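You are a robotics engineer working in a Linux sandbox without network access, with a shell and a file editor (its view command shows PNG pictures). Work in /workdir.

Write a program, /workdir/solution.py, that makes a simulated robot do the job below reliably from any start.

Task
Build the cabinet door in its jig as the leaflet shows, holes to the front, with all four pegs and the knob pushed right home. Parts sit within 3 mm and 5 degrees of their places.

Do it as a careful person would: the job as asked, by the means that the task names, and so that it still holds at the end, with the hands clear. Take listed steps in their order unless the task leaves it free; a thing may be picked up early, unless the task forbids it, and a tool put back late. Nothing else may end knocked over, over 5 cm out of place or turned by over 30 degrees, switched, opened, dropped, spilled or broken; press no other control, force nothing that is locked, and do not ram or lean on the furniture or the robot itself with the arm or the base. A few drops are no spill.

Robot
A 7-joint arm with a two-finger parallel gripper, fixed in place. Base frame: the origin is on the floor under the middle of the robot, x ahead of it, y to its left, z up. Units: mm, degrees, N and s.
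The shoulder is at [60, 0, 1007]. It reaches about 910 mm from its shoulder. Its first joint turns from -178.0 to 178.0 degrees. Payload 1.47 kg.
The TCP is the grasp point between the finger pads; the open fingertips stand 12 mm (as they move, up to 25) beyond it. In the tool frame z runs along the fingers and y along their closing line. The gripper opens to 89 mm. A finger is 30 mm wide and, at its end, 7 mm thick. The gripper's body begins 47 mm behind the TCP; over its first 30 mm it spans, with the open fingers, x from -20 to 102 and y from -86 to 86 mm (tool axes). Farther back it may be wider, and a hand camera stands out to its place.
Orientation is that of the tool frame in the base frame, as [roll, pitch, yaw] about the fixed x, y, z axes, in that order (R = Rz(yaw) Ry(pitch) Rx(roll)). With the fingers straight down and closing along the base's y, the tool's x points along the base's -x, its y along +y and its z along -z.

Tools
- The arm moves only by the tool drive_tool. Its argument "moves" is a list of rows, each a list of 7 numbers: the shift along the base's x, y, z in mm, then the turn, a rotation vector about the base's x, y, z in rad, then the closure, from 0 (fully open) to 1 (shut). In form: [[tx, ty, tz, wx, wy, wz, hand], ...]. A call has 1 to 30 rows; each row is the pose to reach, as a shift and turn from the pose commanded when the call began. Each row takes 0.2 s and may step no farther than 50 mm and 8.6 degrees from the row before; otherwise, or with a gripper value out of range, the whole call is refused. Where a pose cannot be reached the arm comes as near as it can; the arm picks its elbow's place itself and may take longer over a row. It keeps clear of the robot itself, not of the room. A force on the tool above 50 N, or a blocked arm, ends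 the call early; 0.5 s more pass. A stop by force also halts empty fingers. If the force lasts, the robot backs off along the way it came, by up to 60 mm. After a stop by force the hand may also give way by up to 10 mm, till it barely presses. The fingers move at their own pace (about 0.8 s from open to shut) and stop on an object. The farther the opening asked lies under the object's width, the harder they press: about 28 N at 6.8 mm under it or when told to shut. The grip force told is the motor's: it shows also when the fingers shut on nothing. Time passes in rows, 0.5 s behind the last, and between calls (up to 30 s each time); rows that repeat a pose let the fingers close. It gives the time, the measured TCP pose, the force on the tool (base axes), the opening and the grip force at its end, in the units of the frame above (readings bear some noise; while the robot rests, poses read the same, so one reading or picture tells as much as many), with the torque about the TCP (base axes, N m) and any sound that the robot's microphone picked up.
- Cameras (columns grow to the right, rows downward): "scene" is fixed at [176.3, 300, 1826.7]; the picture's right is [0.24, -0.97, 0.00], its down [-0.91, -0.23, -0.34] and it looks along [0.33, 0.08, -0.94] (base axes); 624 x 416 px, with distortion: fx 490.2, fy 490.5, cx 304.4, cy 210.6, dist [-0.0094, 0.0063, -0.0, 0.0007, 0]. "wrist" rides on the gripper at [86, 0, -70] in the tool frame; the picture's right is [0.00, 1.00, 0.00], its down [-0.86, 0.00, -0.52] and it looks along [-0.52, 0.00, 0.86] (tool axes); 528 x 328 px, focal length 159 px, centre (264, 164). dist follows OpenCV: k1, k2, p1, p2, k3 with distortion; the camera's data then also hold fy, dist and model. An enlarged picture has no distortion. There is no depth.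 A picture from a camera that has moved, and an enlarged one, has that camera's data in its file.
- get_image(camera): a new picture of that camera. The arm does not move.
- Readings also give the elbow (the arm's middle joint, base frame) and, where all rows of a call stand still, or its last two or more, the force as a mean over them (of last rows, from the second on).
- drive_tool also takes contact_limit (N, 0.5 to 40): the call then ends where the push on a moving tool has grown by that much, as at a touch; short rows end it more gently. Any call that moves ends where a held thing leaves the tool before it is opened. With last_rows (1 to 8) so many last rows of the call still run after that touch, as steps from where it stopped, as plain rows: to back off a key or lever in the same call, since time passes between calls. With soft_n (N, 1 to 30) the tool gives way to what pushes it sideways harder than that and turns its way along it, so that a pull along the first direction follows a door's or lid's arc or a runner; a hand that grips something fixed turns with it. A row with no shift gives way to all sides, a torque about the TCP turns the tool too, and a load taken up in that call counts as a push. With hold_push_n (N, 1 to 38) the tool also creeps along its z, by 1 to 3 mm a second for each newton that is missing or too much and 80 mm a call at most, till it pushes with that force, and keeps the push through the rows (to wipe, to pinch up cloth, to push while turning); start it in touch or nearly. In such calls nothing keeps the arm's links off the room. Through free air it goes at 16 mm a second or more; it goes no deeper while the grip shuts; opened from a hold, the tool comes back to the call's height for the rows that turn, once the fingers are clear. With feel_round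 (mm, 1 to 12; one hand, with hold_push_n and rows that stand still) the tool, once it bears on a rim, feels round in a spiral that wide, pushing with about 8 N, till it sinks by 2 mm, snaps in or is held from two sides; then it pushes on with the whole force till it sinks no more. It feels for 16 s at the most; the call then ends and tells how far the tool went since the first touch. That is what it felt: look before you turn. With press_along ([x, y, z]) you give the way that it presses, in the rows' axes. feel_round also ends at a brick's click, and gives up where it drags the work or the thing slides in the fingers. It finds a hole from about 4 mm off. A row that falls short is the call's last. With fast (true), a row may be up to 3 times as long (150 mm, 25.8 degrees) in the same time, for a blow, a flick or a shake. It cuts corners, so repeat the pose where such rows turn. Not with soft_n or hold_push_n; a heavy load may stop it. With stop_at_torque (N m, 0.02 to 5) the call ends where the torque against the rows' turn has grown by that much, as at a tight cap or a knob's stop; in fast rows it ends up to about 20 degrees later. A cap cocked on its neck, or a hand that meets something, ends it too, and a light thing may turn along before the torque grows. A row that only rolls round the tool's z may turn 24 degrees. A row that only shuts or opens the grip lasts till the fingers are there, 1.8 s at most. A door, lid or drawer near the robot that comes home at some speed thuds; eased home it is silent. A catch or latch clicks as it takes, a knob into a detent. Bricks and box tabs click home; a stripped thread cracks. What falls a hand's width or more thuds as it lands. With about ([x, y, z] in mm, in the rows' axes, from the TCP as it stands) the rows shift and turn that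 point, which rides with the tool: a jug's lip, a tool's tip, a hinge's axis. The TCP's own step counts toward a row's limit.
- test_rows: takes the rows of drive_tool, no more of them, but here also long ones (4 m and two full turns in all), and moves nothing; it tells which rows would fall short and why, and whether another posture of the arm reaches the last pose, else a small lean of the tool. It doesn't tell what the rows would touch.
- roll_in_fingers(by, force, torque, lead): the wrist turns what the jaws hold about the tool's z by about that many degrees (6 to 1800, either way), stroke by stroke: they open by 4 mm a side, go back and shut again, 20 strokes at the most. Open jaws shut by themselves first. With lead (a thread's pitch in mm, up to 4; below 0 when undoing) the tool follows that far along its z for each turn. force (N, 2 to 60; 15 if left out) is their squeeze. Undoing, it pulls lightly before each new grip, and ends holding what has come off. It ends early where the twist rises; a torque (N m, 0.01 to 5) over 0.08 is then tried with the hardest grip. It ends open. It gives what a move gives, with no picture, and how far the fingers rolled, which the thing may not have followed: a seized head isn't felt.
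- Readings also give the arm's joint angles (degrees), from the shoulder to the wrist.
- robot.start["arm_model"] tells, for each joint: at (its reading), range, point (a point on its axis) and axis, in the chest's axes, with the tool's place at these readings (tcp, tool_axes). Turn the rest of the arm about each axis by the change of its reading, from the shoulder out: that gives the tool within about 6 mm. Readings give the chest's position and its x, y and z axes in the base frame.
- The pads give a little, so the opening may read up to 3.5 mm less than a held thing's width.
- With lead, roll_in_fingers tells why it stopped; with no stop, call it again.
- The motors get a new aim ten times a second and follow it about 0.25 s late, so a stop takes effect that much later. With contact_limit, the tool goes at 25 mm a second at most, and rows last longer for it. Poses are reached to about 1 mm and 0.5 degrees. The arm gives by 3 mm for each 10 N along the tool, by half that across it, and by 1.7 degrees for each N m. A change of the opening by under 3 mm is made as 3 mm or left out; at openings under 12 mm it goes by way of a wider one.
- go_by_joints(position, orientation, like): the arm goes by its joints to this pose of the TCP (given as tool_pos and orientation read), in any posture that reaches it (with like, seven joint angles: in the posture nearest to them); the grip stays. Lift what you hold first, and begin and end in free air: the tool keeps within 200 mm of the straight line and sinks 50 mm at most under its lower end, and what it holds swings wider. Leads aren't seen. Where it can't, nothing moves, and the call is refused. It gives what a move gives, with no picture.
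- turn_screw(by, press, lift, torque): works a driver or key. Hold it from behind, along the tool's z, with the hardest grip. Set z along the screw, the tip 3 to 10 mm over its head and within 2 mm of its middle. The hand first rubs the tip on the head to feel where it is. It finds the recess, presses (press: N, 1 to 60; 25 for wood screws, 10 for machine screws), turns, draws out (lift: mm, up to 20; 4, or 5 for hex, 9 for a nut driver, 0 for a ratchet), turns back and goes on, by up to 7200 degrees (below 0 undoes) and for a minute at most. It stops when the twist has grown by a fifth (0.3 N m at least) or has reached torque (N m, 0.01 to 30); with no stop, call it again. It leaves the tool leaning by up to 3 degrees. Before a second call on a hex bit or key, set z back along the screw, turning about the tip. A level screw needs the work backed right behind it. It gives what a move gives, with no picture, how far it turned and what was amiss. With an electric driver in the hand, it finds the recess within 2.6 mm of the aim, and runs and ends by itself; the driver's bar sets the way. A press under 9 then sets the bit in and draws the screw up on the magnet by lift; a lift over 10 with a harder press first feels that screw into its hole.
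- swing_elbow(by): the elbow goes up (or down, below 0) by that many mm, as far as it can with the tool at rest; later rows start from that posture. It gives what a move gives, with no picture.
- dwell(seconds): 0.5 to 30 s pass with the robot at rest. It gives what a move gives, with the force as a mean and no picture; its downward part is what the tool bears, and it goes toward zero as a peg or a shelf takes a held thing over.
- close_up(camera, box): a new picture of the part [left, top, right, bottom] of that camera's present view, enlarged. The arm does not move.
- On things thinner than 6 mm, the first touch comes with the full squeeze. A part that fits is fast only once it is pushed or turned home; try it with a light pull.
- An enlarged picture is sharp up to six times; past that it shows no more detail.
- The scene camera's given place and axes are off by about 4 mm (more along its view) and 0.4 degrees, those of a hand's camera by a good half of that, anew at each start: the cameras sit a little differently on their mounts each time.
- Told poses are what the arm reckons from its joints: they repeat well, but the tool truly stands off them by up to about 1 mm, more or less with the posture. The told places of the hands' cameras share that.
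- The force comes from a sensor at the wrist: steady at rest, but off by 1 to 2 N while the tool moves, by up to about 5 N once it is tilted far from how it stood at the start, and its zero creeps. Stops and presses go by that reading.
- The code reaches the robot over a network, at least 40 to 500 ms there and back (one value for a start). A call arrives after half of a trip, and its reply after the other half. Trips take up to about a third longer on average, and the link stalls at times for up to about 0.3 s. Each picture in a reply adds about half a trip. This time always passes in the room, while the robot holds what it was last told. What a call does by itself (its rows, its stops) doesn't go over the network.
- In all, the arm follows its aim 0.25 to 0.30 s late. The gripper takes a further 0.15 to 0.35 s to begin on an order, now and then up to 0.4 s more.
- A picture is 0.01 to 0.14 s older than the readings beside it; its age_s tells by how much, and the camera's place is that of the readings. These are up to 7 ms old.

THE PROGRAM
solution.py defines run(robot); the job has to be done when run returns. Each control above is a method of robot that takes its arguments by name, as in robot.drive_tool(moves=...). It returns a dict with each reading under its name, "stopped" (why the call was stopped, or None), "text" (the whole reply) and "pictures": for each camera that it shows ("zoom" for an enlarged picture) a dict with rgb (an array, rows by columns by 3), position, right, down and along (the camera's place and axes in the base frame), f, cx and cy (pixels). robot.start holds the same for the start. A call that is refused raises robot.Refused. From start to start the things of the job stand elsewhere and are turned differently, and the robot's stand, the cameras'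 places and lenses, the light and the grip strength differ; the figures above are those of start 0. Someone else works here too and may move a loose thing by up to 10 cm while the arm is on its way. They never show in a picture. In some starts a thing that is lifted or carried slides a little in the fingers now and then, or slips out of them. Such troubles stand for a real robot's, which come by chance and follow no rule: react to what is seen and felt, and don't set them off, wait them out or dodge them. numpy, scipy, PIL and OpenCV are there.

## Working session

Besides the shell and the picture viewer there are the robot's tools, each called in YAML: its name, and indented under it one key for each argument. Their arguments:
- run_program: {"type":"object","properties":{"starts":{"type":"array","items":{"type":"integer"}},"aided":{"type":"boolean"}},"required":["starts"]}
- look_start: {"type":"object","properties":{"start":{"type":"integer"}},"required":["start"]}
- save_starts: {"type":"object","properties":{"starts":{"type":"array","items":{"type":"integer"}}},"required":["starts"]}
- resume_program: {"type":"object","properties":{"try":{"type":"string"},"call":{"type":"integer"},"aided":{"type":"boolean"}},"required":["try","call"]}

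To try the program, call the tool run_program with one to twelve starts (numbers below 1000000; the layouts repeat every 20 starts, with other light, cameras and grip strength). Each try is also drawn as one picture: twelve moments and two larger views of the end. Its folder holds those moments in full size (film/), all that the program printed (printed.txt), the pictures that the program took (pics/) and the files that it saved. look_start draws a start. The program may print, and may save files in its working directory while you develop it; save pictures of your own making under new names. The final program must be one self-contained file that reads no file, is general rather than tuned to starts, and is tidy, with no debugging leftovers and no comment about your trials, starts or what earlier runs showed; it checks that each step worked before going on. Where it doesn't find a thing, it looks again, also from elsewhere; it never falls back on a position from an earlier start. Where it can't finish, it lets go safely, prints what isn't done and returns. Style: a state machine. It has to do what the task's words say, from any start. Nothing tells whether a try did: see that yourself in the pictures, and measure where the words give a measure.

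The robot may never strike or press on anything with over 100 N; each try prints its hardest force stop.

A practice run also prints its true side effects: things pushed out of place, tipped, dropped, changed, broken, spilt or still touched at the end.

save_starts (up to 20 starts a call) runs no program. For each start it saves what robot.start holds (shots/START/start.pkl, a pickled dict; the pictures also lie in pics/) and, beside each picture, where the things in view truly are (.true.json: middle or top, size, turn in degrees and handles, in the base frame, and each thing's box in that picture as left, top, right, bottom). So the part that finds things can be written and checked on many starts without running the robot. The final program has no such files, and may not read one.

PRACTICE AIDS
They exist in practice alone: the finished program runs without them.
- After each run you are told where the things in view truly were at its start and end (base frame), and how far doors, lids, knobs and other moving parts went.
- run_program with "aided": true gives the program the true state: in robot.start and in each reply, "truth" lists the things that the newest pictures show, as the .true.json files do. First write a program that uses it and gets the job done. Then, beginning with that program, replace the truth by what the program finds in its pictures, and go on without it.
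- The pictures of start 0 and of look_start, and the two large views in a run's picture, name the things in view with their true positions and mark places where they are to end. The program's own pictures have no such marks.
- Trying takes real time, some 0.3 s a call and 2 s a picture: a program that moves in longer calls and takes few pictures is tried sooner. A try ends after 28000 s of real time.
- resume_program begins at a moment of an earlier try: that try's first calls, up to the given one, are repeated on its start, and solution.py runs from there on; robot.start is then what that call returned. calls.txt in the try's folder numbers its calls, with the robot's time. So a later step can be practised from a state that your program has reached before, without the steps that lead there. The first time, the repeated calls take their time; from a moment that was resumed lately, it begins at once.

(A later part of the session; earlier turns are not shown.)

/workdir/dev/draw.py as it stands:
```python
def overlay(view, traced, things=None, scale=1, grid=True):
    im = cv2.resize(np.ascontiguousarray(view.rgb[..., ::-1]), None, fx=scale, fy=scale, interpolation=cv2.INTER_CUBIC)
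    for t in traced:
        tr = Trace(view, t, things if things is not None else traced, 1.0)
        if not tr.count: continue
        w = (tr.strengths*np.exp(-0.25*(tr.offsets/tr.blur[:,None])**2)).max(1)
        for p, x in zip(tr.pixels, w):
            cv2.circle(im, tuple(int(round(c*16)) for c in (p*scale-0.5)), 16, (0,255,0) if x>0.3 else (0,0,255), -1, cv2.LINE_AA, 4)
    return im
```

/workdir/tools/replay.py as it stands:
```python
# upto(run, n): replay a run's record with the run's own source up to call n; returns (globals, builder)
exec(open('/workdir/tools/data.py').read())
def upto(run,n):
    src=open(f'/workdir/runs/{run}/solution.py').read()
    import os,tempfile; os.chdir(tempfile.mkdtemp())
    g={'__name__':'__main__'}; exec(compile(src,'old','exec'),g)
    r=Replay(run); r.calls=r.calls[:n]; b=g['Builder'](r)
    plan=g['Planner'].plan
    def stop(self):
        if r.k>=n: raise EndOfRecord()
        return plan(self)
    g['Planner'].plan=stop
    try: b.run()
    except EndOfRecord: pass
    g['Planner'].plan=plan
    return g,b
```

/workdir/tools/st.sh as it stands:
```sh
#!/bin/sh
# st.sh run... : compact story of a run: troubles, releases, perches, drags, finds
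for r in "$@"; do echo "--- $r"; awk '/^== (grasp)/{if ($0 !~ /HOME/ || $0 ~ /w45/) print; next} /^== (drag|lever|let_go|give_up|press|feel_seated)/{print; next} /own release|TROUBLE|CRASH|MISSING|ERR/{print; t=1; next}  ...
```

run_program:
  starts: [361,368,373,377]
  aided: true

```text
start 361: the program ran to its end; ended at 908 s after 423 calls; force stops 0; side effects: none; picture: runs/045_start361/film.png
truly, at the start (base frame, mm): hinge stile middle [439.0, 244.0, 762.0], turned -46.0 degrees; knob stile middle [407.0, 179.0, 762.0], turned -46.0 degrees; end rail middle [247.0, 382.0, 829.0], turned -45.0 degrees; middle rail middle [304.0, 438.0, 829.0], turned -45.0 degrees; end rail middle [361.0, 495.0, 829.0], turned 135.0 degrees; door panel middle [672.0, 92.0, 808.0], turned -45.0 degrees; door panel middle [721.0, 142.0, 808.0], turned -45.0 degrees; square peg middle [561.0, 69.0, 766.0], turned -40.0 degrees; square peg middle [590.0, 39.0, 766.0], turned -45.0 degrees; square peg middle [619.0, 11.0, 766.0], turned -45.0 degrees; square peg middle [647.0, -18.0, 766.0], turned -45.0 degrees; wooden knob middle [739.0, -82.0, 760.0], turned -42.0 degrees
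truly, at the end (base frame, mm): hinge stile middle [519.0, 308.0, 802.0], turned -45.0 degrees; knob stile middle [406.0, 179.0, 762.0], turned -46.0 degrees; end rail middle [429.0, 399.0, 880.0], turned -46.0 degrees; middle rail middle [519.0, 308.0, 880.0], turned -45.0 degrees; end rail middle [610.0, 217.0, 880.0], turned 135.0 degrees; door panel middle [475.0, 353.0, 879.0], turned -45.0 degrees; door panel middle [505.0, 173.0, 743.0], turned 52.0 degrees; square peg middle [561.0, 69.0, 766.0], turned -40.0 degrees; square peg middle [590.0, 39.0, 766.0], turned -45.0 degrees; square peg middle [619.0, 11.0, 766.0], turned -45.0 degrees; square peg middle [647.0, -18.0, 766.0], turned -45.0 degrees; wooden knob middle [739.0, -82.0, 760.0], turned -42.0 degrees
carry: the part has left the fingers
carry: own release
carry: own release
approach: there is no way to grip the right panel
approach: there is no way to grip the right panel
approach: there is no way to grip the right panel
approach: there is no way to grip the right panel
approach: there is no way to grip the right panel
approach: there is no way to grip the right panel
approach: there is no way to grip the right panel
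Not done: right panel, knob stile, lower left peg, lower right peg, upper left peg, upper right peg, knob

start 368: the program ran to its end; ended at 675 s after 372 calls; force stops 0; side effects: none; picture: runs/045_start368/film.png
truly, at the start (base frame, mm): hinge stile middle [380.0, 312.0, 762.0], turned -53.0 degrees; knob stile middle [320.0, 278.0, 762.0], turned -42.0 degrees; end rail middle [177.0, 453.0, 829.0], turned -45.0 degrees; middle rail middle [233.0, 509.0, 829.0], turned -45.0 degrees; end rail middle [290.0, 566.0, 829.0], turned 135.0 degrees; door panel middle [601.0, 163.0, 808.0], turned -45.0 degrees; door panel middle [650.0, 212.0, 808.0], turned -45.0 degrees; square peg middle [489.0, 145.0, 766.0], turned -46.0 degrees; square peg middle [508.0, 124.0, 766.0], turned -49.0 degrees; square peg middle [541.0, 91.0, 766.0], turned -41.0 degrees; square peg middle [576.0, 53.0, 766.0], turned -45.0 degrees; wooden knob middle [614.0, 16.0, 772.0], turned -45.0 degrees
truly, at the end (base frame, mm): hinge stile middle [449.0, 379.0, 802.0], turned -45.0 degrees; knob stile middle [449.0, 380.0, 957.0], turned -45.0 degrees; end rail middle [359.0, 469.0, 880.0], turned -45.0 degrees; middle rail middle [449.0, 379.0, 880.0], turned -45.0 degrees; end rail middle [539.0, 289.0, 880.0], turned 135.0 degrees; door panel middle [404.0, 425.0, 879.0], turned -45.0 degrees; door panel middle [494.0, 335.0, 879.0], turned 135.0 degrees; square peg middle [489.0, 145.0, 766.0], turned -46.0 degrees; square peg middle [508.0, 124.0, 766.0], turned -49.0 degrees; square peg middle [541.0, 91.0, 766.0], turned -41.0 degrees; square peg middle [576.0, 53.0, 766.0], turned -45.0 degrees; wooden knob middle [614.0, 16.0, 772.0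], turned -45.0 degrees
carry: own release
carry: own release

start 373: the program ran to its end; ended at 1089 s after 546 calls; force stops 1, the hardest at 50 N; side effects: none; picture: runs/045_start373/film.png
truly, at the start (base frame, mm): hinge stile middle [343.0, 344.0, 762.0], turned -43.0 degrees; knob stile middle [278.0, 289.0, 762.0], turned -50.0 degrees; end rail middle [141.0, 488.0, 829.0], turned -45.0 degrees; middle rail middle [198.0, 545.0, 829.0], turned -45.0 degrees; end rail middle [254.0, 601.0, 829.0], turned 135.0 degrees; door panel middle [566.0, 198.0, 808.0], turned -45.0 degrees; door panel middle [615.0, 248.0, 808.0], turned -45.0 degrees; square peg middle [451.0, 176.0, 766.0], turned -50.0 degrees; square peg middle [484.0, 145.0, 766.0], turned -45.0 degrees; square peg middle [507.0, 122.0, 766.0], turned -53.0 degrees; square peg middle [532.0, 103.0, 766.0], turned -47.0 degrees; wooden knob middle [612.0, -2.0, 751.0], turned -12.0 degrees
truly, at the end (base frame, mm): hinge stile middle [414.0, 414.0, 802.0], turned -45.0 degrees; knob stile middle [414.0, 414.0, 957.0], turned -45.0 degrees; end rail middle [324.0, 504.0, 880.0], turned -45.0 degrees; middle rail middle [414.0, 414.0, 880.0], turned -45.0 degrees; door panel middle [369.0, 459.0, 879.0], turned -45.0 degrees; door panel middle [459.0, 369.0, 879.0], turned -45.0 degrees; leaflet middle [793.0, 334.0, 873.0], turned -43.0 degrees
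carry: own release
carry: own release
lever: stopped in row 1: the force on the tool passed its limit at 50 N (the readings are from after the stop); the commanded pose is now the measured one

start 377: the program ran to its end; ended at 983 s after 340 calls; force stops 0; side effects: none; picture: runs/045_start377/film.png
truly, at the start (base frame, mm): hinge stile middle [412.0, 447.0, 762.0], turned -50.0 degrees; knob stile middle [387.0, 373.0, 762.0], turned -52.0 degrees; end rail middle [212.0, 559.0, 829.0], turned -45.0 degrees; middle rail middle [269.0, 615.0, 829.0], turned -45.0 degrees; end rail middle [325.0, 672.0, 829.0], turned 135.0 degrees; door panel middle [636.0, 269.0, 808.0], turned -45.0 degrees; door panel middle [686.0, 318.0, 808.0], turned -45.0 degrees; square peg middle [530.0, 240.0, 766.0], turned -54.0 degrees; square peg middle [555.0, 216.0, 766.0], turned -45.0 degrees; square peg middle [583.0, 187.0, 766.0], turned -45.0 degrees; square peg middle [610.0, 160.0, 766.0], turned -60.0 degrees; wooden knob middle [660.0, 82.0, 751.0], turned -2.0 degrees
truly, at the end (base frame, mm): hinge stile middle [484.0, 485.0, 802.0], turned -45.0 degrees; knob stile middle [387.0, 373.0, 762.0], turned -52.0 degrees; end rail middle [394.0, 575.0, 880.0], turned -45.0 degrees; middle rail middle [485.0, 485.0, 880.0], turned -45.0 degrees; end rail middle [575.0, 395.0, 880.0], turned 135.0 degrees; door panel middle [440.0, 530.0, 879.0], turned 135.0 degrees; door panel middle [503.0, 328.0, 743.0], turned -142.0 degrees; square peg middle [530.0, 240.0, 766.0], turned -54.0 degrees; square peg middle [555.0, 216.0, 766.0], turned -45.0 degrees; square peg middle [583.0, 187.0, 766.0], turned -45.0 degrees; square peg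 middle [610.0, 160.0, 766.0], turned -60.0 degrees; wooden knob middle [660.0, 82.0, 751.0], turned -2.0 degrees
carry: own release
approach: there is no way to grip the right panel
approach: there is no way to grip the right panel
approach: there is no way to grip the right panel
approach: there is no way to grip the right panel
approach: there is no way to grip the right panel
approach: there is no way to grip the right panel
approach: there is no way to grip the right panel
approach: there is no way to grip the right panel
approach: there is no way to grip the right panel
Not done: right panel, knob stile, lower left peg, lower right peg, upper left peg, upper right peg, knob
```

```bash
cd /workdir; for s in 361 368 373 377; do sh tools/st.sh 045_start$s | awk '/own release/{p=1} p||/^---/' | grep -v "PEG\|KNOB \|no way to grip\|no free way\|let_go\|TRUE\|feel_s" | uniq | cut -c1-140 | awk '/found PANEL/{n++; if(n>2) next} !/found PANEL/{n=0} 1' | head -30; done; grep -B14 "passed its limit" runs/045_start373/log.txt | sed 's/  */ /g; s/\[ /[/g; s/ \]/]/g' | cut -c1-130 | head -18; grep -h "go_by\|go_b" runs/045*/log.txt | cut -c1-200
```

```text
--- 045_start361
** own release of right panel at [44. -97. 58.] x
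 found PANEL 0.49 [68. -98. 4. 67. -73. -72.] err [0.1 0.4 1.]
== lever right panel cpu 97 
== lever right panel cpu 101 
** own release of right panel at [65. -88. 60.] x
 found PANEL 0.51 [85. -106. 4. 73. -64. -64.] err [0.8 -0.4 1.3]
== give_up right panel cpu 830 
--- 045_start368
** own release of right panel at [-7. -103. 59.] x
 found PANEL 0.48 [21. -94. 4. 71. 67. 67.] err [0.2 1.5 0.6]
== lever right panel cpu 74 
== lever right panel cpu 77 
** own release of right panel at [48. -91. 58.] x
 kept KNOB_STILE 0.69 [-20. -162. 23. 0. 0. 3.] ERR [0.3 2.5 0.6]
 found PANEL 0.48 [78. -98. 3. 68. 71. 72.] err [0.4 0.9 0.5]
== lever right panel cpu 106 
== lever right panel cpu 108 
--- 045_start373
** own release of right panel at [4. -81. 59.] y
 found PANEL 0.55 [2. -110. 3. 90. -1. -2.] err [-0.8 -0.7 0.1]
== grasp right panel cpu 92 grip w19 c5 gap 35 [-0. 0. -1.] perch
== lever right panel cpu 105 
== lever right panel cpu 117 
 M029 confirm False 4/ 2 0/ 13/ 0/ 12 0/ PANEL at [-202.6 -108.3 48.2] d [0. 0. 0.] [0. 0. 0.] ERR [-49.2 -1.7 45.2]
 found PANEL 0.48 [-154. -108. 3. 90. 0. -1.] err [-0.4 -1.1 0.3]
== lever right panel cpu 153 
 M032 confirm True 69/ 55 PANEL at [-201. -107.5 49.8] d [1.6 -1.3 1.6] [0.1 -0. -0.2] ERR [0.4 -2.4 1.8]
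** own release of right panel at [-48. -80. 58.] y
 found PANEL 0.58 [-51. -111. 3. 90. -1. -1.] err [-0.1 -1.2 0.2]
== lever right panel cpu 207 
== lever right panel cpu 220 
!! TROUBLE stopped in row 1: the force on the tool passed its limit at 50 N (the readings are from after the stop)
 found PANEL 0.50 [-154. -110. 3. 90. 0. -1.] err ?
== lever right panel cpu 249 
 found PANEL 0.50 [-154. -110. 3. -1. -127. -127.] err ?
== lever right panel cpu 288 
--- 045_start377
** own release of right panel at [109. -97. 59.] x
 found PANEL 0.51 [123. -97. 3. 73. 64. 65.] err [-0.7 0.3 0.5]
== give_up right panel cpu 1421 
 #378 t774 drive n1 [-1.6 -0. 7.4] r1 -> [-94.8 -110.6 49.7] F [6 0 2] gap 40.2 
 TRUE door panel [-156.9 -110.1 15.] y-0 t165
 #379 t775 drive n1 [-2.2 -0. 7.2] r1 -> [-96.4 -110.9 56.6] F [8 -1 3] gap 40.2 
 TRUE door panel [-158.3 -110.1 19.] y-0 t161
 #380 t776 drive n1 [-2.6 -0. 7.] r1 -> [-98.9 -110.6 64.5] F [8 0 4] gap 40.2 
 TRUE door panel [-159.7 -110.1 23.] y-0 t155
 #381 t777 drive n1 [-3.2 -0. 6.8] r1 -> [-102.3 -110.2 72.] F [8 -2 4] gap 40.2 
 TRUE door panel [-161.1 -110.1 27.] y-0 t150
 #382 t778 drive n1 [-3.8 -0. 6.5] r1 -> [-106. -109.9 79.2] F [9 -1 6] gap 40.2 
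 TRUE door panel [-163.3 -109.4 30.] y-0 t145
 #383 t779 drive n1 [-4.2 -0. 6.2] r1 -> [-111.3 -109.5 85.9] F [8 -2 7] gap 40.2 
 TRUE door panel [-166.1 -109.4 33.] y-0 t140
 #384 t780 drive n1 [-4.8 -0. 5.7] r1 -> [-116.1 -109.8 91.3] F [6 -1 6] gap 40.2 
 TRUE door panel [-168.2 -110.1 36.] y-0 t135
 #385 t780 drive n1 [-5.5 -0. 5.1] r1 -> [-117.9 -109.7 93.4] F [0 0 1] gap 39.8 stops so far: 1, the hardest at 50 N / stopped in
 TRUE door panel [-153.4 -109.4 4.] y-0 t179
!! TROUBLE stopped in row 1: the force on the tool passed its limit at 50 N (the readings are from after the stop); the commanded 
   #176 t313 go_by  -> [ 58.6 -74.9 403.3] F [-1  0  1] gap 0.0  [-6  0 49 88  0 92  0]
```

```bash
cd /workdir && ls && cat mk.sh && wc -l src/*.py
```

```text
data
dev
mk.sh
pics
runs
shots
solution.py
src
start0
tools
v
#!/bin/sh
# ./mk.sh dev [extra files] -> traced build; ./mk.sh -> final build
cd /workdir
if [ "$1" = dev ]; then shift; cat src/*.py dev/draw.py dev/trace.py "$@" > solution.py; else cat src/*.py > solution.py; fi
python3 -m py_compile solution.py && rm -rf __pycache__
    83 src/10_geom.py
   151 src/20_solids.py
    81 src/25_kit.py
   215 src/30_fit.py
   170 src/32_spot.py
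    51 src/35_hand.py
   144 src/37_leaflet.py
    97 src/40_kin.py
   264 src/50_arm.py
   193 src/60_bench.py
   387 src/65_plan.py
   490 src/70_build.py
  2326 total
```

```bash
cd /workdir && cat src/70_build.py
```

```text
# ---------------------------------------------------------------------------
# The job, as a state machine: each state returns the next one
# ---------------------------------------------------------------------------

# The hand's poses on the jig for measuring it; and for looking over the bench, with the x of each picture's middle.
CLOSE_STATIONS = [shift(120, -50, 170) @ downward(180, -25), shift(0, -20, 150) @ downward(180),
                  shift(-60, 0, 170) @ downward(-90)]
FRONT_STATION = shift(0, -140, 200) @ downward(0, 25)
TOURS = [[(shift(40, -120, 310) @ downward(180, -25), (60, -230, 350)),
          (shift(0, 20, 320) @ downward(180), (-150, 150)),
          (shift(-120, -230, 255) @ downward(-50, 20), (-230, 60)),
          (shift(300, -230, 255) @ downward(50, 20), (0, 320))],
         [(shift(-330, -60, 280) @ downward(90), (-330, -100)),
          (shift(-100, 60, 320) @ downward(-120), (-200, 100)),
          (shift(200, 40, 320) @ downward(150), (100, 400)),
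          (shift(60, -150, 290) @ downward(90), (-60, 200)),
          (shift(440, -130, 270) @ downward(120), (250, 500))]]


class Builder:
    ROUNDS = 20     # how often one step may be taken up anew
    SEARCHES = 5    # how often the bench is searched for one step
    # For each look at a fitted part: how proud a peg may then stand, and the force of the press that else follows.
    CHECKS = [(0.7, 22), (1.3, 32), (2.0, 32), (2.5, 0)]
    # Where a part is tried in its opening: how far along the jig and how far across it.
    TRIES = [(0, 0), (0, 1.4), (0, -1.4), (1.5, 0), (-1.5, 0), (3, 0), (-3, 0)]
    SAG = 0.4       # how far the arm sinks as it starts to push a plug
    SWINGS = [0, 0, 3, -3, 6, -6]   # how a panel may hang askew unseen, for each attempt

    def __init__(self, robot):
        self.arm = Arm(robot)
        self.eyes = Eyes(robot, self.arm)
        self.steps = leaflet()
        self.bench = self.step = self.planner = self.plan = None
        self.rounds = self.searches = 0
        self.checks = []    # those that are left for a part that has been let go in its berth

    def run(self):
        state = self.find_jig
        while state:
            try:
                state = state()
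            except Trouble as trouble:
                print(f'{state.__name__}: {trouble}')
                self.rounds += 1
                remedy = self.trace_slip if isinstance(trouble, Slip) else self.recover
                state = remedy if self.rounds < self.ROUNDS else self.give_up

    # -- Finding things --

    def find_jig(self):
        """Look for the jig where the scene camera looks, then beside that."""
        scene, self.bench = self.eyes.whole['scene'].pose, None
        bearing = heading(scene[:3, 3] + scene[:3, 2] * (BENCH_TOP - scene[2, 3]) / scene[2, 2])
        aside = (0, -40, 40, -80, 80)[self.rounds % 5]
        area = patch(turn(Z, bearing + aside - 90) @ shift(0, 560, BENCH_TOP), span(1100), span(700))
        unknown = Thing(area.shape, shift(z=270) @ area.pose)
        self.arm.travel(area.pose @ shift(0, -20, 330) @ downward(180, -20), [unknown])
        view = self.eyes.look('wrist', apply(area.pose, box_corners(span(1100), span(700), [0])))
        view.learn_grey()
        if not (jig := find_level([view], JIG, area, [])):
            raise Trouble('the jig was not found')
        self.bench = Bench(jig, self.steps)
        return self.calibrate

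    def calibrate(self):
        """Measure the jig, and with it how the wrist camera sits."""
        jig, views = self.bench.jig, []
        for station in CLOSE_STATIONS:
            self.stand_at(station)
            views += [self.look_over('wrist', span(170, x), [-40, 45], [0, 80]) for x in (-85, 85)]
        doubts = {jig: doubt([3, 3, 0], [0, 0, 0.6]), views[0].mount: doubt([2, 2, 3], 0.3)}
        if measure(views, [jig], [], doubts, 10).support < 0.4:
            raise Trouble('the jig could not be measured')
        self.bench = Bench(jig, self.steps)
        return self.choose

    def look_around(self):
        """Look over the bench from several sides, and from others if that was in vain."""
        bench, views = self.bench, []
        for station, middles in TOURS[self.searches % len(TOURS)]:
            self.stand_at(shift(self.searches // 2 * 70) @ station)
            self.arm.set_gap(FULL_GAP)
            here = [self.look_over('wrist', span(360, x), [-215, 100]) for x in middles]
            if not views and not self.searches:
                here[0].learn_grey()
            mount = copy.copy(here[0].mount)    # the arm errs a little, in each posture in its own way
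            for view in here:
                view.mount = mount
            views += here
        self.searches += 1
        if not bench.find_fixtures(views):
            raise Trouble('the racks were not found')
        above = [self.look_over('scene', span(360, x), [-215, 100]) for x in (-170, 150)]
        above[0].learn_grey()
        measure(above, bench.things(), bench.things(), {above[0].mount: doubt([3, 3, 6], 0.35)}, 22)
        bench.take_stock(views + above, self.plan and self.plan.part)
        return self.choose

    # -- One step of the leaflet --

    def choose(self):
        step = next((step for step in self.steps if not step.part), None)
        if not step:
            return self.inspect
        if step is not self.step:
            self.step, self.rounds, self.searches = step, 0, 0
        self.rounds += 1
        self.planner, self.plan = Planner(self.arm, self.bench, step), None
        if self.rounds >= self.ROUNDS:
            return self.give_up
        if self.bench.stock(step.kind):
            return self.approach
        return self.look_around if self.searches < self.SEARCHES else self.give_up

    def approach(self):
        """Hover before a part and make sure of where it lies, which may change the plan."""
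        self.plan, measured = self.planner.plan(), []
        while True:
            part = self.plan.part
            if self.arm.gap > self.plan.gap + 3:
                self.arm.narrow(self.plan.gap, self.bench.obstacles())
            self.go(self.plan.hover)
            if measured.count(part) == 2:
                break
            if not self.bench.confirm([self.eyes.look('wrist', part.corners, 12)], part):
                return self.look_around
            measured.append(part)
            self.plan = self.planner.plan()
            distance, angle = apart(self.arm.aim, self.plan.hover)
            if self.plan.part is part and distance < 25 and angle < 16:
                break
        return getattr(self, self.plan.means)

    def drag(self):
        """Slide a part to where the fingers have room to take it."""
        arm, plan = self.arm, self.plan
        if self.touch_down():
            arm.drive(shift(z=-5) @ arm.aim)
            arm.drive(shift(*(plan.berth.pose() - plan.start)[:3, 3]) @ arm.aim, pace=5, limit=20)
            plan.part.pose = plan.berth.pose()
        arm.drive(shift(z=10) @ arm.aim @ shift(z=-30))
        return self.look_around if plan.part.shape in HOLLOWS else self.choose

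    def lever(self):
        """Push a flat panel against a wall by its edge; if it lay there already, raise that edge till it stands."""
        arm, plan, berth = self.arm, self.plan, self.plan.berth
        pivot, flush = berth.host.pose, np.less(apart(plan.start, berth.pose()), [berth.mouth, 6]).all()
        if not self.touch_down() or (arm.aim - plan.pick)[2, 3] > 1:
            raise Trouble('the fingers did not find the bench beside the panel')
        arm.drive(shift(z=2.5) @ arm.aim)
        idle = arm.force
        arm.drive(berth.pose(-14) @ inv(plan.start) @ arm.aim, limit=6)
        tool, plan.part.pose = arm.aim, berth.pose()
        for angle in [0, 0, *range(0, 91, 5)] if flush else []:
            push = (idle - arm.force) @ (pivot @ turn(X, -angle))[:3, 1]
            tool = shift(*np.clip(1 - push / 8, -1, 1) * berth.inward) @ tool
            arm.drive(levering(tool, pivot, angle))
            plan.part.pose = pivot @ turn(X, -angle) @ berth.seat
        arm.drive(shift(*8 * (Z if flush else -berth.inward)) @ arm.aim, pace=1)
        arm.drive(shift(z=30) @ arm.aim)
        return self.choose

    def grasp(self):
        arm, plan = self.arm, self.plan
        arm.set_gap(plan.gap)
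        arm.drive(plan.hover)
        touched = not arm.drive(plan.pick, limit=8)
        if touched and apart(arm.aim, plan.pick)[0] > 4:
            raise Trouble('the fingers met something')
        if not touched and hand_at(shift(z=-3) @ plan.pick, plan.gap).clearance(self.bench.obstacles(plan.part), 0) < 0:
            touched = not arm.drive(shift(z=-6) @ plan.pick, pace=1, limit=4)   # feel for what the part lies on
            if not touched:
                arm.drive(plan.pick)
        if touched:
            arm.drive(shift(z=0.7 + fingertip(plan.grip.width) - fingertip(plan.gap)) @ arm.aim)
        arm.set_gap(0)
        arm.held, arm.in_hand = plan.part, inv(arm.aim) @ plan.start
        if plan.grip.skew:
            arm.drive(self.planner.room_to_tip(plan), limit=15)
        if not (-3.8 < arm.gap - plan.grip.width < 2.5 and arm.drive(shift(z=35) @ arm.aim, limit=38)):
            arm.held = None
            raise Trouble(f'the {self.step.name} does not come up in the fingers as it should')
        return self.carry

    def carry(self):
        """Bring the part before its berth, and see how it has kept its place in the fingers."""
        porch = self.plan.berth.porch
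        for stop in self.planner.stops(porch):
            with contextlib.suppress(NoWay):
                self.go(stop)
        self.go(porch @ inv(self.arm.in_hand))
        self.sight_held()
        return self.fit

    def fit(self):
        """Line the part up and put it in; if it does not go in, draw it back and measure it anew."""
        arm, berth = self.arm, self.plan.berth
        plug = berth.final and self.step.kind.plug
        for attempt in range(5 if plug else 6 if arm.held.shape is PANEL else 2):
            self.align()
            if self.push(attempt) if plug else self.lower(attempt):
                return self.release
            back = berth.mouth + STAND_OFF + 10 - berth.proud(arm.held)
            arm.drive(shift(*(-back * berth.inward)) @ arm.aim, limit=25)
            arm.drive(shift(*(berth.nominal[:3, :3] @ berth.lead)) @ arm.aim, limit=6)
            arm.rest()
            self.sight_held()
        raise Trouble(f'the {self.step.name} does not go in')

    def release(self):
        arm, part, berth = self.arm, self.plan.part, self.plan.berth
        gap = self.planner.opening(part, berth.pose(max(berth.proud(part), 0) + 3), arm.grip)
        arm.held, part.pose, self.checks = None, berth.pose(), self.CHECKS * berth.final
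        arm.set_gap(gap or arm.gap + 8)
        arm.drive(arm.aim @ shift(z=-HOVER), 15)
        if berth.final:
            return self.check
        self.bench.let_settle(part)
        return self.look_around if self.planner.failed else self.choose

    def check(self):
        """See that the part is right home, and press it if it is not."""
        part, berth = self.plan.part, self.plan.berth
        tolerance, force = self.checks[0]
        there = self.sight_seated() or self.feel_seated()
        silent = part.shape is KNOB and force and not self.arm.snapped
        self.step.done = there and berth.proud(part) < {PEG: tolerance, PANEL: 4}.get(part.shape, 2.2) and not silent
        if there and force and not self.step.done:
            del self.checks[0]
            self.press(force)
            return self.check
        self.checks = []
        if there and not (self.step.done or self.step.kind.plug):
            raise Trouble(f'the {self.step.name} does not go right home')
        self.bench.loose.remove(part)
        if not there:
            raise Trouble(f'the {self.step.name} is not in its place')
        self.step.part, part.pose = part, self.bench.jig.pose @ self.step.seat
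        return self.choose

    # -- The ends --

    def inspect(self):
        """Draw the hand away, and see that the door stands true in its jig."""
        jig, door = self.bench.jig, joined(self.bench.door, self.bench.jig.pose)
        self.stand_at(FRONT_STATION)
        views = [self.look_over('wrist', span(170, x), [-40, 10], [0, 240]) for x in (-85, 85)]
        doubts = {door: doubt(0.7, [0.7, 0.1, 0.1], shift(z=50)), views[0].mount: doubt(0.7, 0.2)}
        share = measure(views, [door, jig], [door, jig], doubts, 10).share
        off = np.abs(door.corners - apply(jig.pose, door.shape.corners)).max()
        left = [f'the {step.name} is not right home' for step in self.steps if not step.done]
        left += ['the door does not stand true in its jig'] * bool(share < SEEN or off > 3)
        print('Not done: ' + '; '.join(left) if left else 'The door is built.')

    def trace_slip(self):
        """Find out where a part is that has left the fingers: in its berth, or else somewhere on the bench."""
        berth = self.plan.berth
        self.back_off()
        self.checks = self.CHECKS * bool(berth.final and berth.holds(self.plan.part) and self.feel_seated())
        return self.check if self.checks else self.look_around

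    def recover(self):
        """Get clear after a trouble, and go on from what is then seen."""
        arm, plan = self.arm, self.plan
        if not self.step:
            return self.find_jig
        if plan:
            plan.grip.cost += 5
        self.back_off()
        if self.checks:
            return self.check
        if arm.held and (plan := self.planner.plan_anew(plan.berth)):
            self.plan, arm.in_hand = plan, inv(plan.grip.pose)
            return self.carry
        self.let_go()
        return self.look_around

    def give_up(self):
        print('Not done:', ', '.join(step.name for step in self.steps if not step.done) or 'the last look at the door')
        for means in (self.back_off, self.let_go, lambda: self.stand_at(TOURS[0][0][0])) if self.step else ():
            with contextlib.suppress(Trouble):
                means()

    # -- Means --

    def go(self, pose):
        self.arm.travel(pose, self.bench.obstacles(but=self.arm.held))

    def stand_at(self, station):
        """Go to a pose on the jig, or as near to it as the arm reaches with ease and the things leave room."""
        pose = self.bench.jig.pose @ station
        for _ in range(12):
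            if hand_at(pose, FULL_GAP).clearance(self.bench.obstacles(), 20) < 20:
                pose = shift(z=20) @ pose
            elif not any(strain < 45 for strain, _ in self.arm.kinematics.postures(pose)):
                pose = shift(*(25 * np.sign(450 - np.linalg.norm(pose[:2, 3])) * unit(pose[:2, 3]))) @ pose
            else:
                break
        self.go(pose)

    def look_over(self, camera, x, y, z=(0,)):
        return self.eyes.look(camera, apply(self.bench.jig.pose, box_corners(x, y, z)))

    def touch_down(self):
        """Lower the fingertips where the plan says; tell whether they came to bear on something."""
        arm, plan = self.arm, self.plan
        arm.set_gap(plan.gap)
        arm.drive(plan.hover)
        arm.drive(shift(z=10) @ plan.pick, limit=6)
        return not arm.drive(shift(z=-20) @ plan.pick, pace=2, limit=4)

    def back_off(self):
        """Draw the hand back from what it touches, with what it holds."""
        arm = self.arm
        if not arm.held and arm.closure == 1:
            arm.set_gap(arm.gap + 13)
        if arm.clearance(arm.aim, self.bench.obstacles(but=arm.held), arm.ROOM) < arm.ROOM:
            way = arm.aim[:3, 2]
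            if arm.held:
                berth = self.plan.berth
                way = berth.inward if berth.holds(arm.held, 2 * STAND_OFF) else -Z
            with contextlib.suppress(Trouble):
                arm.drive(shift(*(-50 * way)) @ arm.aim, limit=25)

    def let_go(self):
        """Lower what is in the hand onto a free place of the bench, however it sits in the fingers."""
        arm, bench, part = self.arm, self.bench, self.arm.held
        if not part:
            return
        for _, berth in self.planner.spare_places(part, turned_like(inv(bench.jig.pose) @ part.pose))[:8]:
            with contextlib.suppress(Trouble):
                self.go(berth.pose(50) @ inv(arm.in_hand))
                break
        with contextlib.suppress(Trouble):
            arm.drive(shift(z=BENCH_TOP - 20 - part.corners[:, 2].min()) @ arm.aim, limit=5)
        arm.held = None
        bench.let_settle(part)
        self.back_off()

    def sight(self, part, sure, unsure, strays, more_views=()):
        """Measure a part together with the host of its berth; return the share of its edges that was found.

        It is sought where it should be, with little and with much doubt, then from stray (trust, pose, doubt)."""
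        bench, berth, expected = self.bench, self.plan.berth, part.pose
        depths = apply(inv(berth.host.pose), part.corners) @ berth.way
        views = [self.eyes.look('scene', part.corners, 35), self.eyes.look('wrist', part.corners, 20), *more_views]
        if np.ptp(depths) > 100:
            views.append(self.eyes.look('wrist', part.corners[depths > depths.max() - 10], 30))
        scene, things = views[0], [thing for thing in bench.things(but=part)
                                   if thing not in bench.door and thing.shape is not berth.host.shape] + [berth.host]
        prior, sideways = berth.nominal, 0.9
        if self.arm.held and self.step.kind.plug and berth.holds(part, 2 * STAND_OFF):
            prior, sideways = berth.host.pose, 0.2      # so near the hole, the fingers hide its sides

        def attempt(trust, pose, spread, reach):
            part.pose, berth.host.pose, scene.mount = pose, prior, copy.copy(self.eyes.mounts['scene'])
            doubts = {part: spread, berth.host: doubt([sideways, 0.5, 0.6], [0.6, 0.05, 0.1], shift(z=60)),
                      scene.mount: doubt(1.2, 0.1, inv(scene.pose) @ pose)}
            share = measure(views, [part, berth.host], [part, *things], doubts, reach).share
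            return trust * share, share, part.pose, berth.host.pose

        far = 10 + part.shape.radius / 15
        results = [attempt(1.05 + 1.6 / part.shape.radius, expected, sure, 5), attempt(1, expected, unsure, far)]
        if strays and (max(map(first, results)) < 0.68 or part.shape is PANEL):
            swarm = Swarm(views, part.shape, things)
            results += [attempt(*stray, far / 2) for stray in strays(swarm)]
            results = [(odds * (0.3 + swarm.colour(pose[None], swarm.inner)[0, 0]), share, pose, host)
                       for odds, share, pose, host in results]
        _, share, part.pose, berth.host.pose = max(results, key=first)
        return share

    def sight_held(self, slid=True):
        """Measure the part in the hand, which may have `slid` or swung in the fingers; tell how far it did."""
        arm, part = self.arm, self.arm.held
        expected, pads = part.pose, inv(arm.in_hand) @ shift(z=15)

        def strays(swarm):
            steps = 14 * CHANCE.normal(size=(2, 3000, 3))
            sunk = [expected @ pads @ shift(*(-far * arm.pose[2, :3] * (X + Z))) for far in (7, 17, 27, 37)]
            swung = sunk[0] @ nudges(steps[0] * (X + Z), steps[1] * Y) @ inv(pads)
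            plumb = doubt(0.5 + 3.5 * np.abs(expected[2, :3]), [0.3, 1, 0.3], shift(*pads[:3, 3]))
            return ([(1.03, pose @ inv(pads), plumb) for pose in sunk]
                    + [(0.9, pose, unsure / 2) for pose in swarm.climb(swung, False, arm.pose[:3, 1])[:4]])

        sure = doubt(0.35, 0.25, pads)
        unsure = doubt([4, 0.5, 4], [0.3, 3, 0.3], pads) if slid else sure
        share = self.sight(part, sure, unsure, strays if slid and not self.step.kind.plug else None)
        if share < (0.22 if part.shape is KNOB else 0.33):
            part.pose = expected
            raise Trouble(f'the {self.step.name} is not seen in the fingers')
        arm.in_hand = inv(arm.pose) @ part.pose
        return np.abs(part.corners - apply(expected, part.shape.corners)).max()

    def sight_seated(self):
        """Measure the part that has been put into its berth; tell whether it is there."""
        part, berth = self.plan.part, self.plan.berth
        along, mouth = np.abs(berth.way), shift(*(part.shape.high * berth.way / 2))
        unsure = doubt(0.5 + 4 * along, min(3, 50 / part.shape.radius) * (1.1 - along), mouth)
        views = []
        if self.step.kind.plug:     # from straight ahead, a plug that sags looks like one that stands proud
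            views.append(self.eyes.look('wrist', part.corners, 20))
            with contextlib.suppress(Trouble):
                self.arm.drive(shift(*-70 * np.sign(berth.seat[0, 3]) * berth.nominal[:3, 0]) @ self.arm.aim, limit=6)
        outs = [(0.82, berth.pose(out), unsure / 2) for out in (0, 6, 12, 18)]
        share = self.sight(part, doubt(0.4 + 1.5 * along, 0.3), unsure, lambda _: outs, views)
        if part.shape is PANEL and 4 <= berth.proud(part) < 12:     # the edges of its bevelled top look alike
            return self.feel_seated()
        return share > (0.56 if part.shape is PEG else 0.4) and berth.proud(part) > -3

    def align(self):
        """Line the part up before its opening. A panel is seen edge-on, which tells little in front of other wood."""
        arm, berth = self.arm, self.plan.berth
        for _ in range(3):
            left = arm.aim
            if berth.final and self.planner.placing_cost(arm.held, arm.grip, berth) == np.inf:
                raise Trouble(f'the {self.step.name} has slid too far in the fingers')
            arrived = arm.drive(berth.pose(berth.mouth + STAND_OFF) @ inv(arm.in_hand), limit=6)
            if not arrived:
                arm.drive(left, limit=15)
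            arm.rest()
            if self.sight_held(arm.held.shape is not PANEL) < 1.2 and arrived:
                break

    def lower(self, attempt):
        """Lower the part into its berth, trying a little to each side where it meets a rim; tell whether it is in."""
        arm, part, berth = self.arm, self.plan.part, self.plan.berth
        short = min(self.planner.shortfall(part, arm.grip, berth), (0.7 if berth.early else 0.25) * berth.mouth)
        swing = shift(z=part.shape.high[2]) @ turn(Y, self.SWINGS[attempt]) @ shift(z=-part.shape.high[2])
        seated = berth.pose(short or (-3 if berth.mouth else -0.5)) @ swing @ inv(arm.in_hand)
        for x, y in self.TRIES:
            goal = shift(*(berth.nominal[:3, :2] @ [x, y])) @ seated
            arm.drive(shift(z=(arm.aim - goal)[2, 3]) @ goal, limit=6)
            arm.drive(goal, pace=1.5, limit=5)
            if berth.proud(part) < short + (5 if berth.mouth else 9):
                return True
            arm.drive(shift(z=4) @ arm.aim)
            arm.rest()
        return berth.proud(part) < short + berth.mouth / 4

    def push(self, attempt):
        """Push the plug in the hand into its hole; tell whether it went in."""
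        arm, part, berth = self.arm, self.plan.part, self.plan.berth
        aside = shift(*(0.7 * berth.nominal[:3, [0, 2]] @ self.TRIES[attempt] + self.SAG * Z))
        arm.drive(aside @ berth.pose(berth.mouth + STAND_OFF) @ inv(arm.in_hand), limit=6)
        idle = arm.force
        arm.drive(aside @ berth.pose(-3) @ inv(arm.in_hand), limit=6)
        if berth.proud(part) + berth.give > berth.mouth - 6:
            arm.shove(berth.inward, 10 + 2 * attempt, berth.proud(part) + berth.give, idle)
        if berth.proud(part) + 0.8 * berth.give > berth.mouth - 4:
            return False
        arm.shove(berth.inward, 19, berth.proud(part) + berth.give + 3, idle)
        return True

    @contextlib.contextmanager
    def fingertips(self, out):
        """Set the shut fingers `out` mm before the head of the part in the berth, and take them away afterward."""
        arm, berth, kind = self.arm, self.plan.berth, self.step.kind
        heads = yawed([kind.head.pose], 1 if kind.plug else 4)
        head = min(heads, key=lambda head: self.planner.strain(berth.pose(out) @ head @ shift(z=-HOVER / 2)))
        tip = apply(head, [-15 * kind.plug, 0, fingertip(0)])
        aside = apply(self.plan.part.pose, tip) - apply(berth.pose(), tip)
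        before = shift(*aside) @ berth.pose(out) @ head
        arm.narrow(0, self.bench.obstacles())
        self.go(before @ shift(z=-HOVER / 2))
        arm.drive(before, limit=6)
        yield
        arm.drive(before, 5)
        arm.drive(before @ shift(z=-HOVER / 2), 15)
        arm.set_gap(30)

    def feel_seated(self):
        """Feel for the part in its berth; tell whether it is there."""
        arm, part, berth = self.arm, self.plan.part, self.plan.berth
        part.pose = berth.pose()
        with self.fingertips(22):
            start = arm.pose
            touched = not arm.drive(shift(*(31 * berth.inward)) @ arm.aim, pace=2, limit=3.5)
            part.pose = berth.pose(23 + berth.give / 5 - (arm.pose - start)[:3, 3] @ berth.inward)
        return touched

    def press(self, force):
        """Press the part in the berth home."""
        berth = self.plan.berth
        with self.fingertips(8):
            self.arm.shove(berth.inward, force, berth.proud(self.plan.part) + berth.give + 15, self.arm.force)


def run(robot):
    Builder(robot).run()
```

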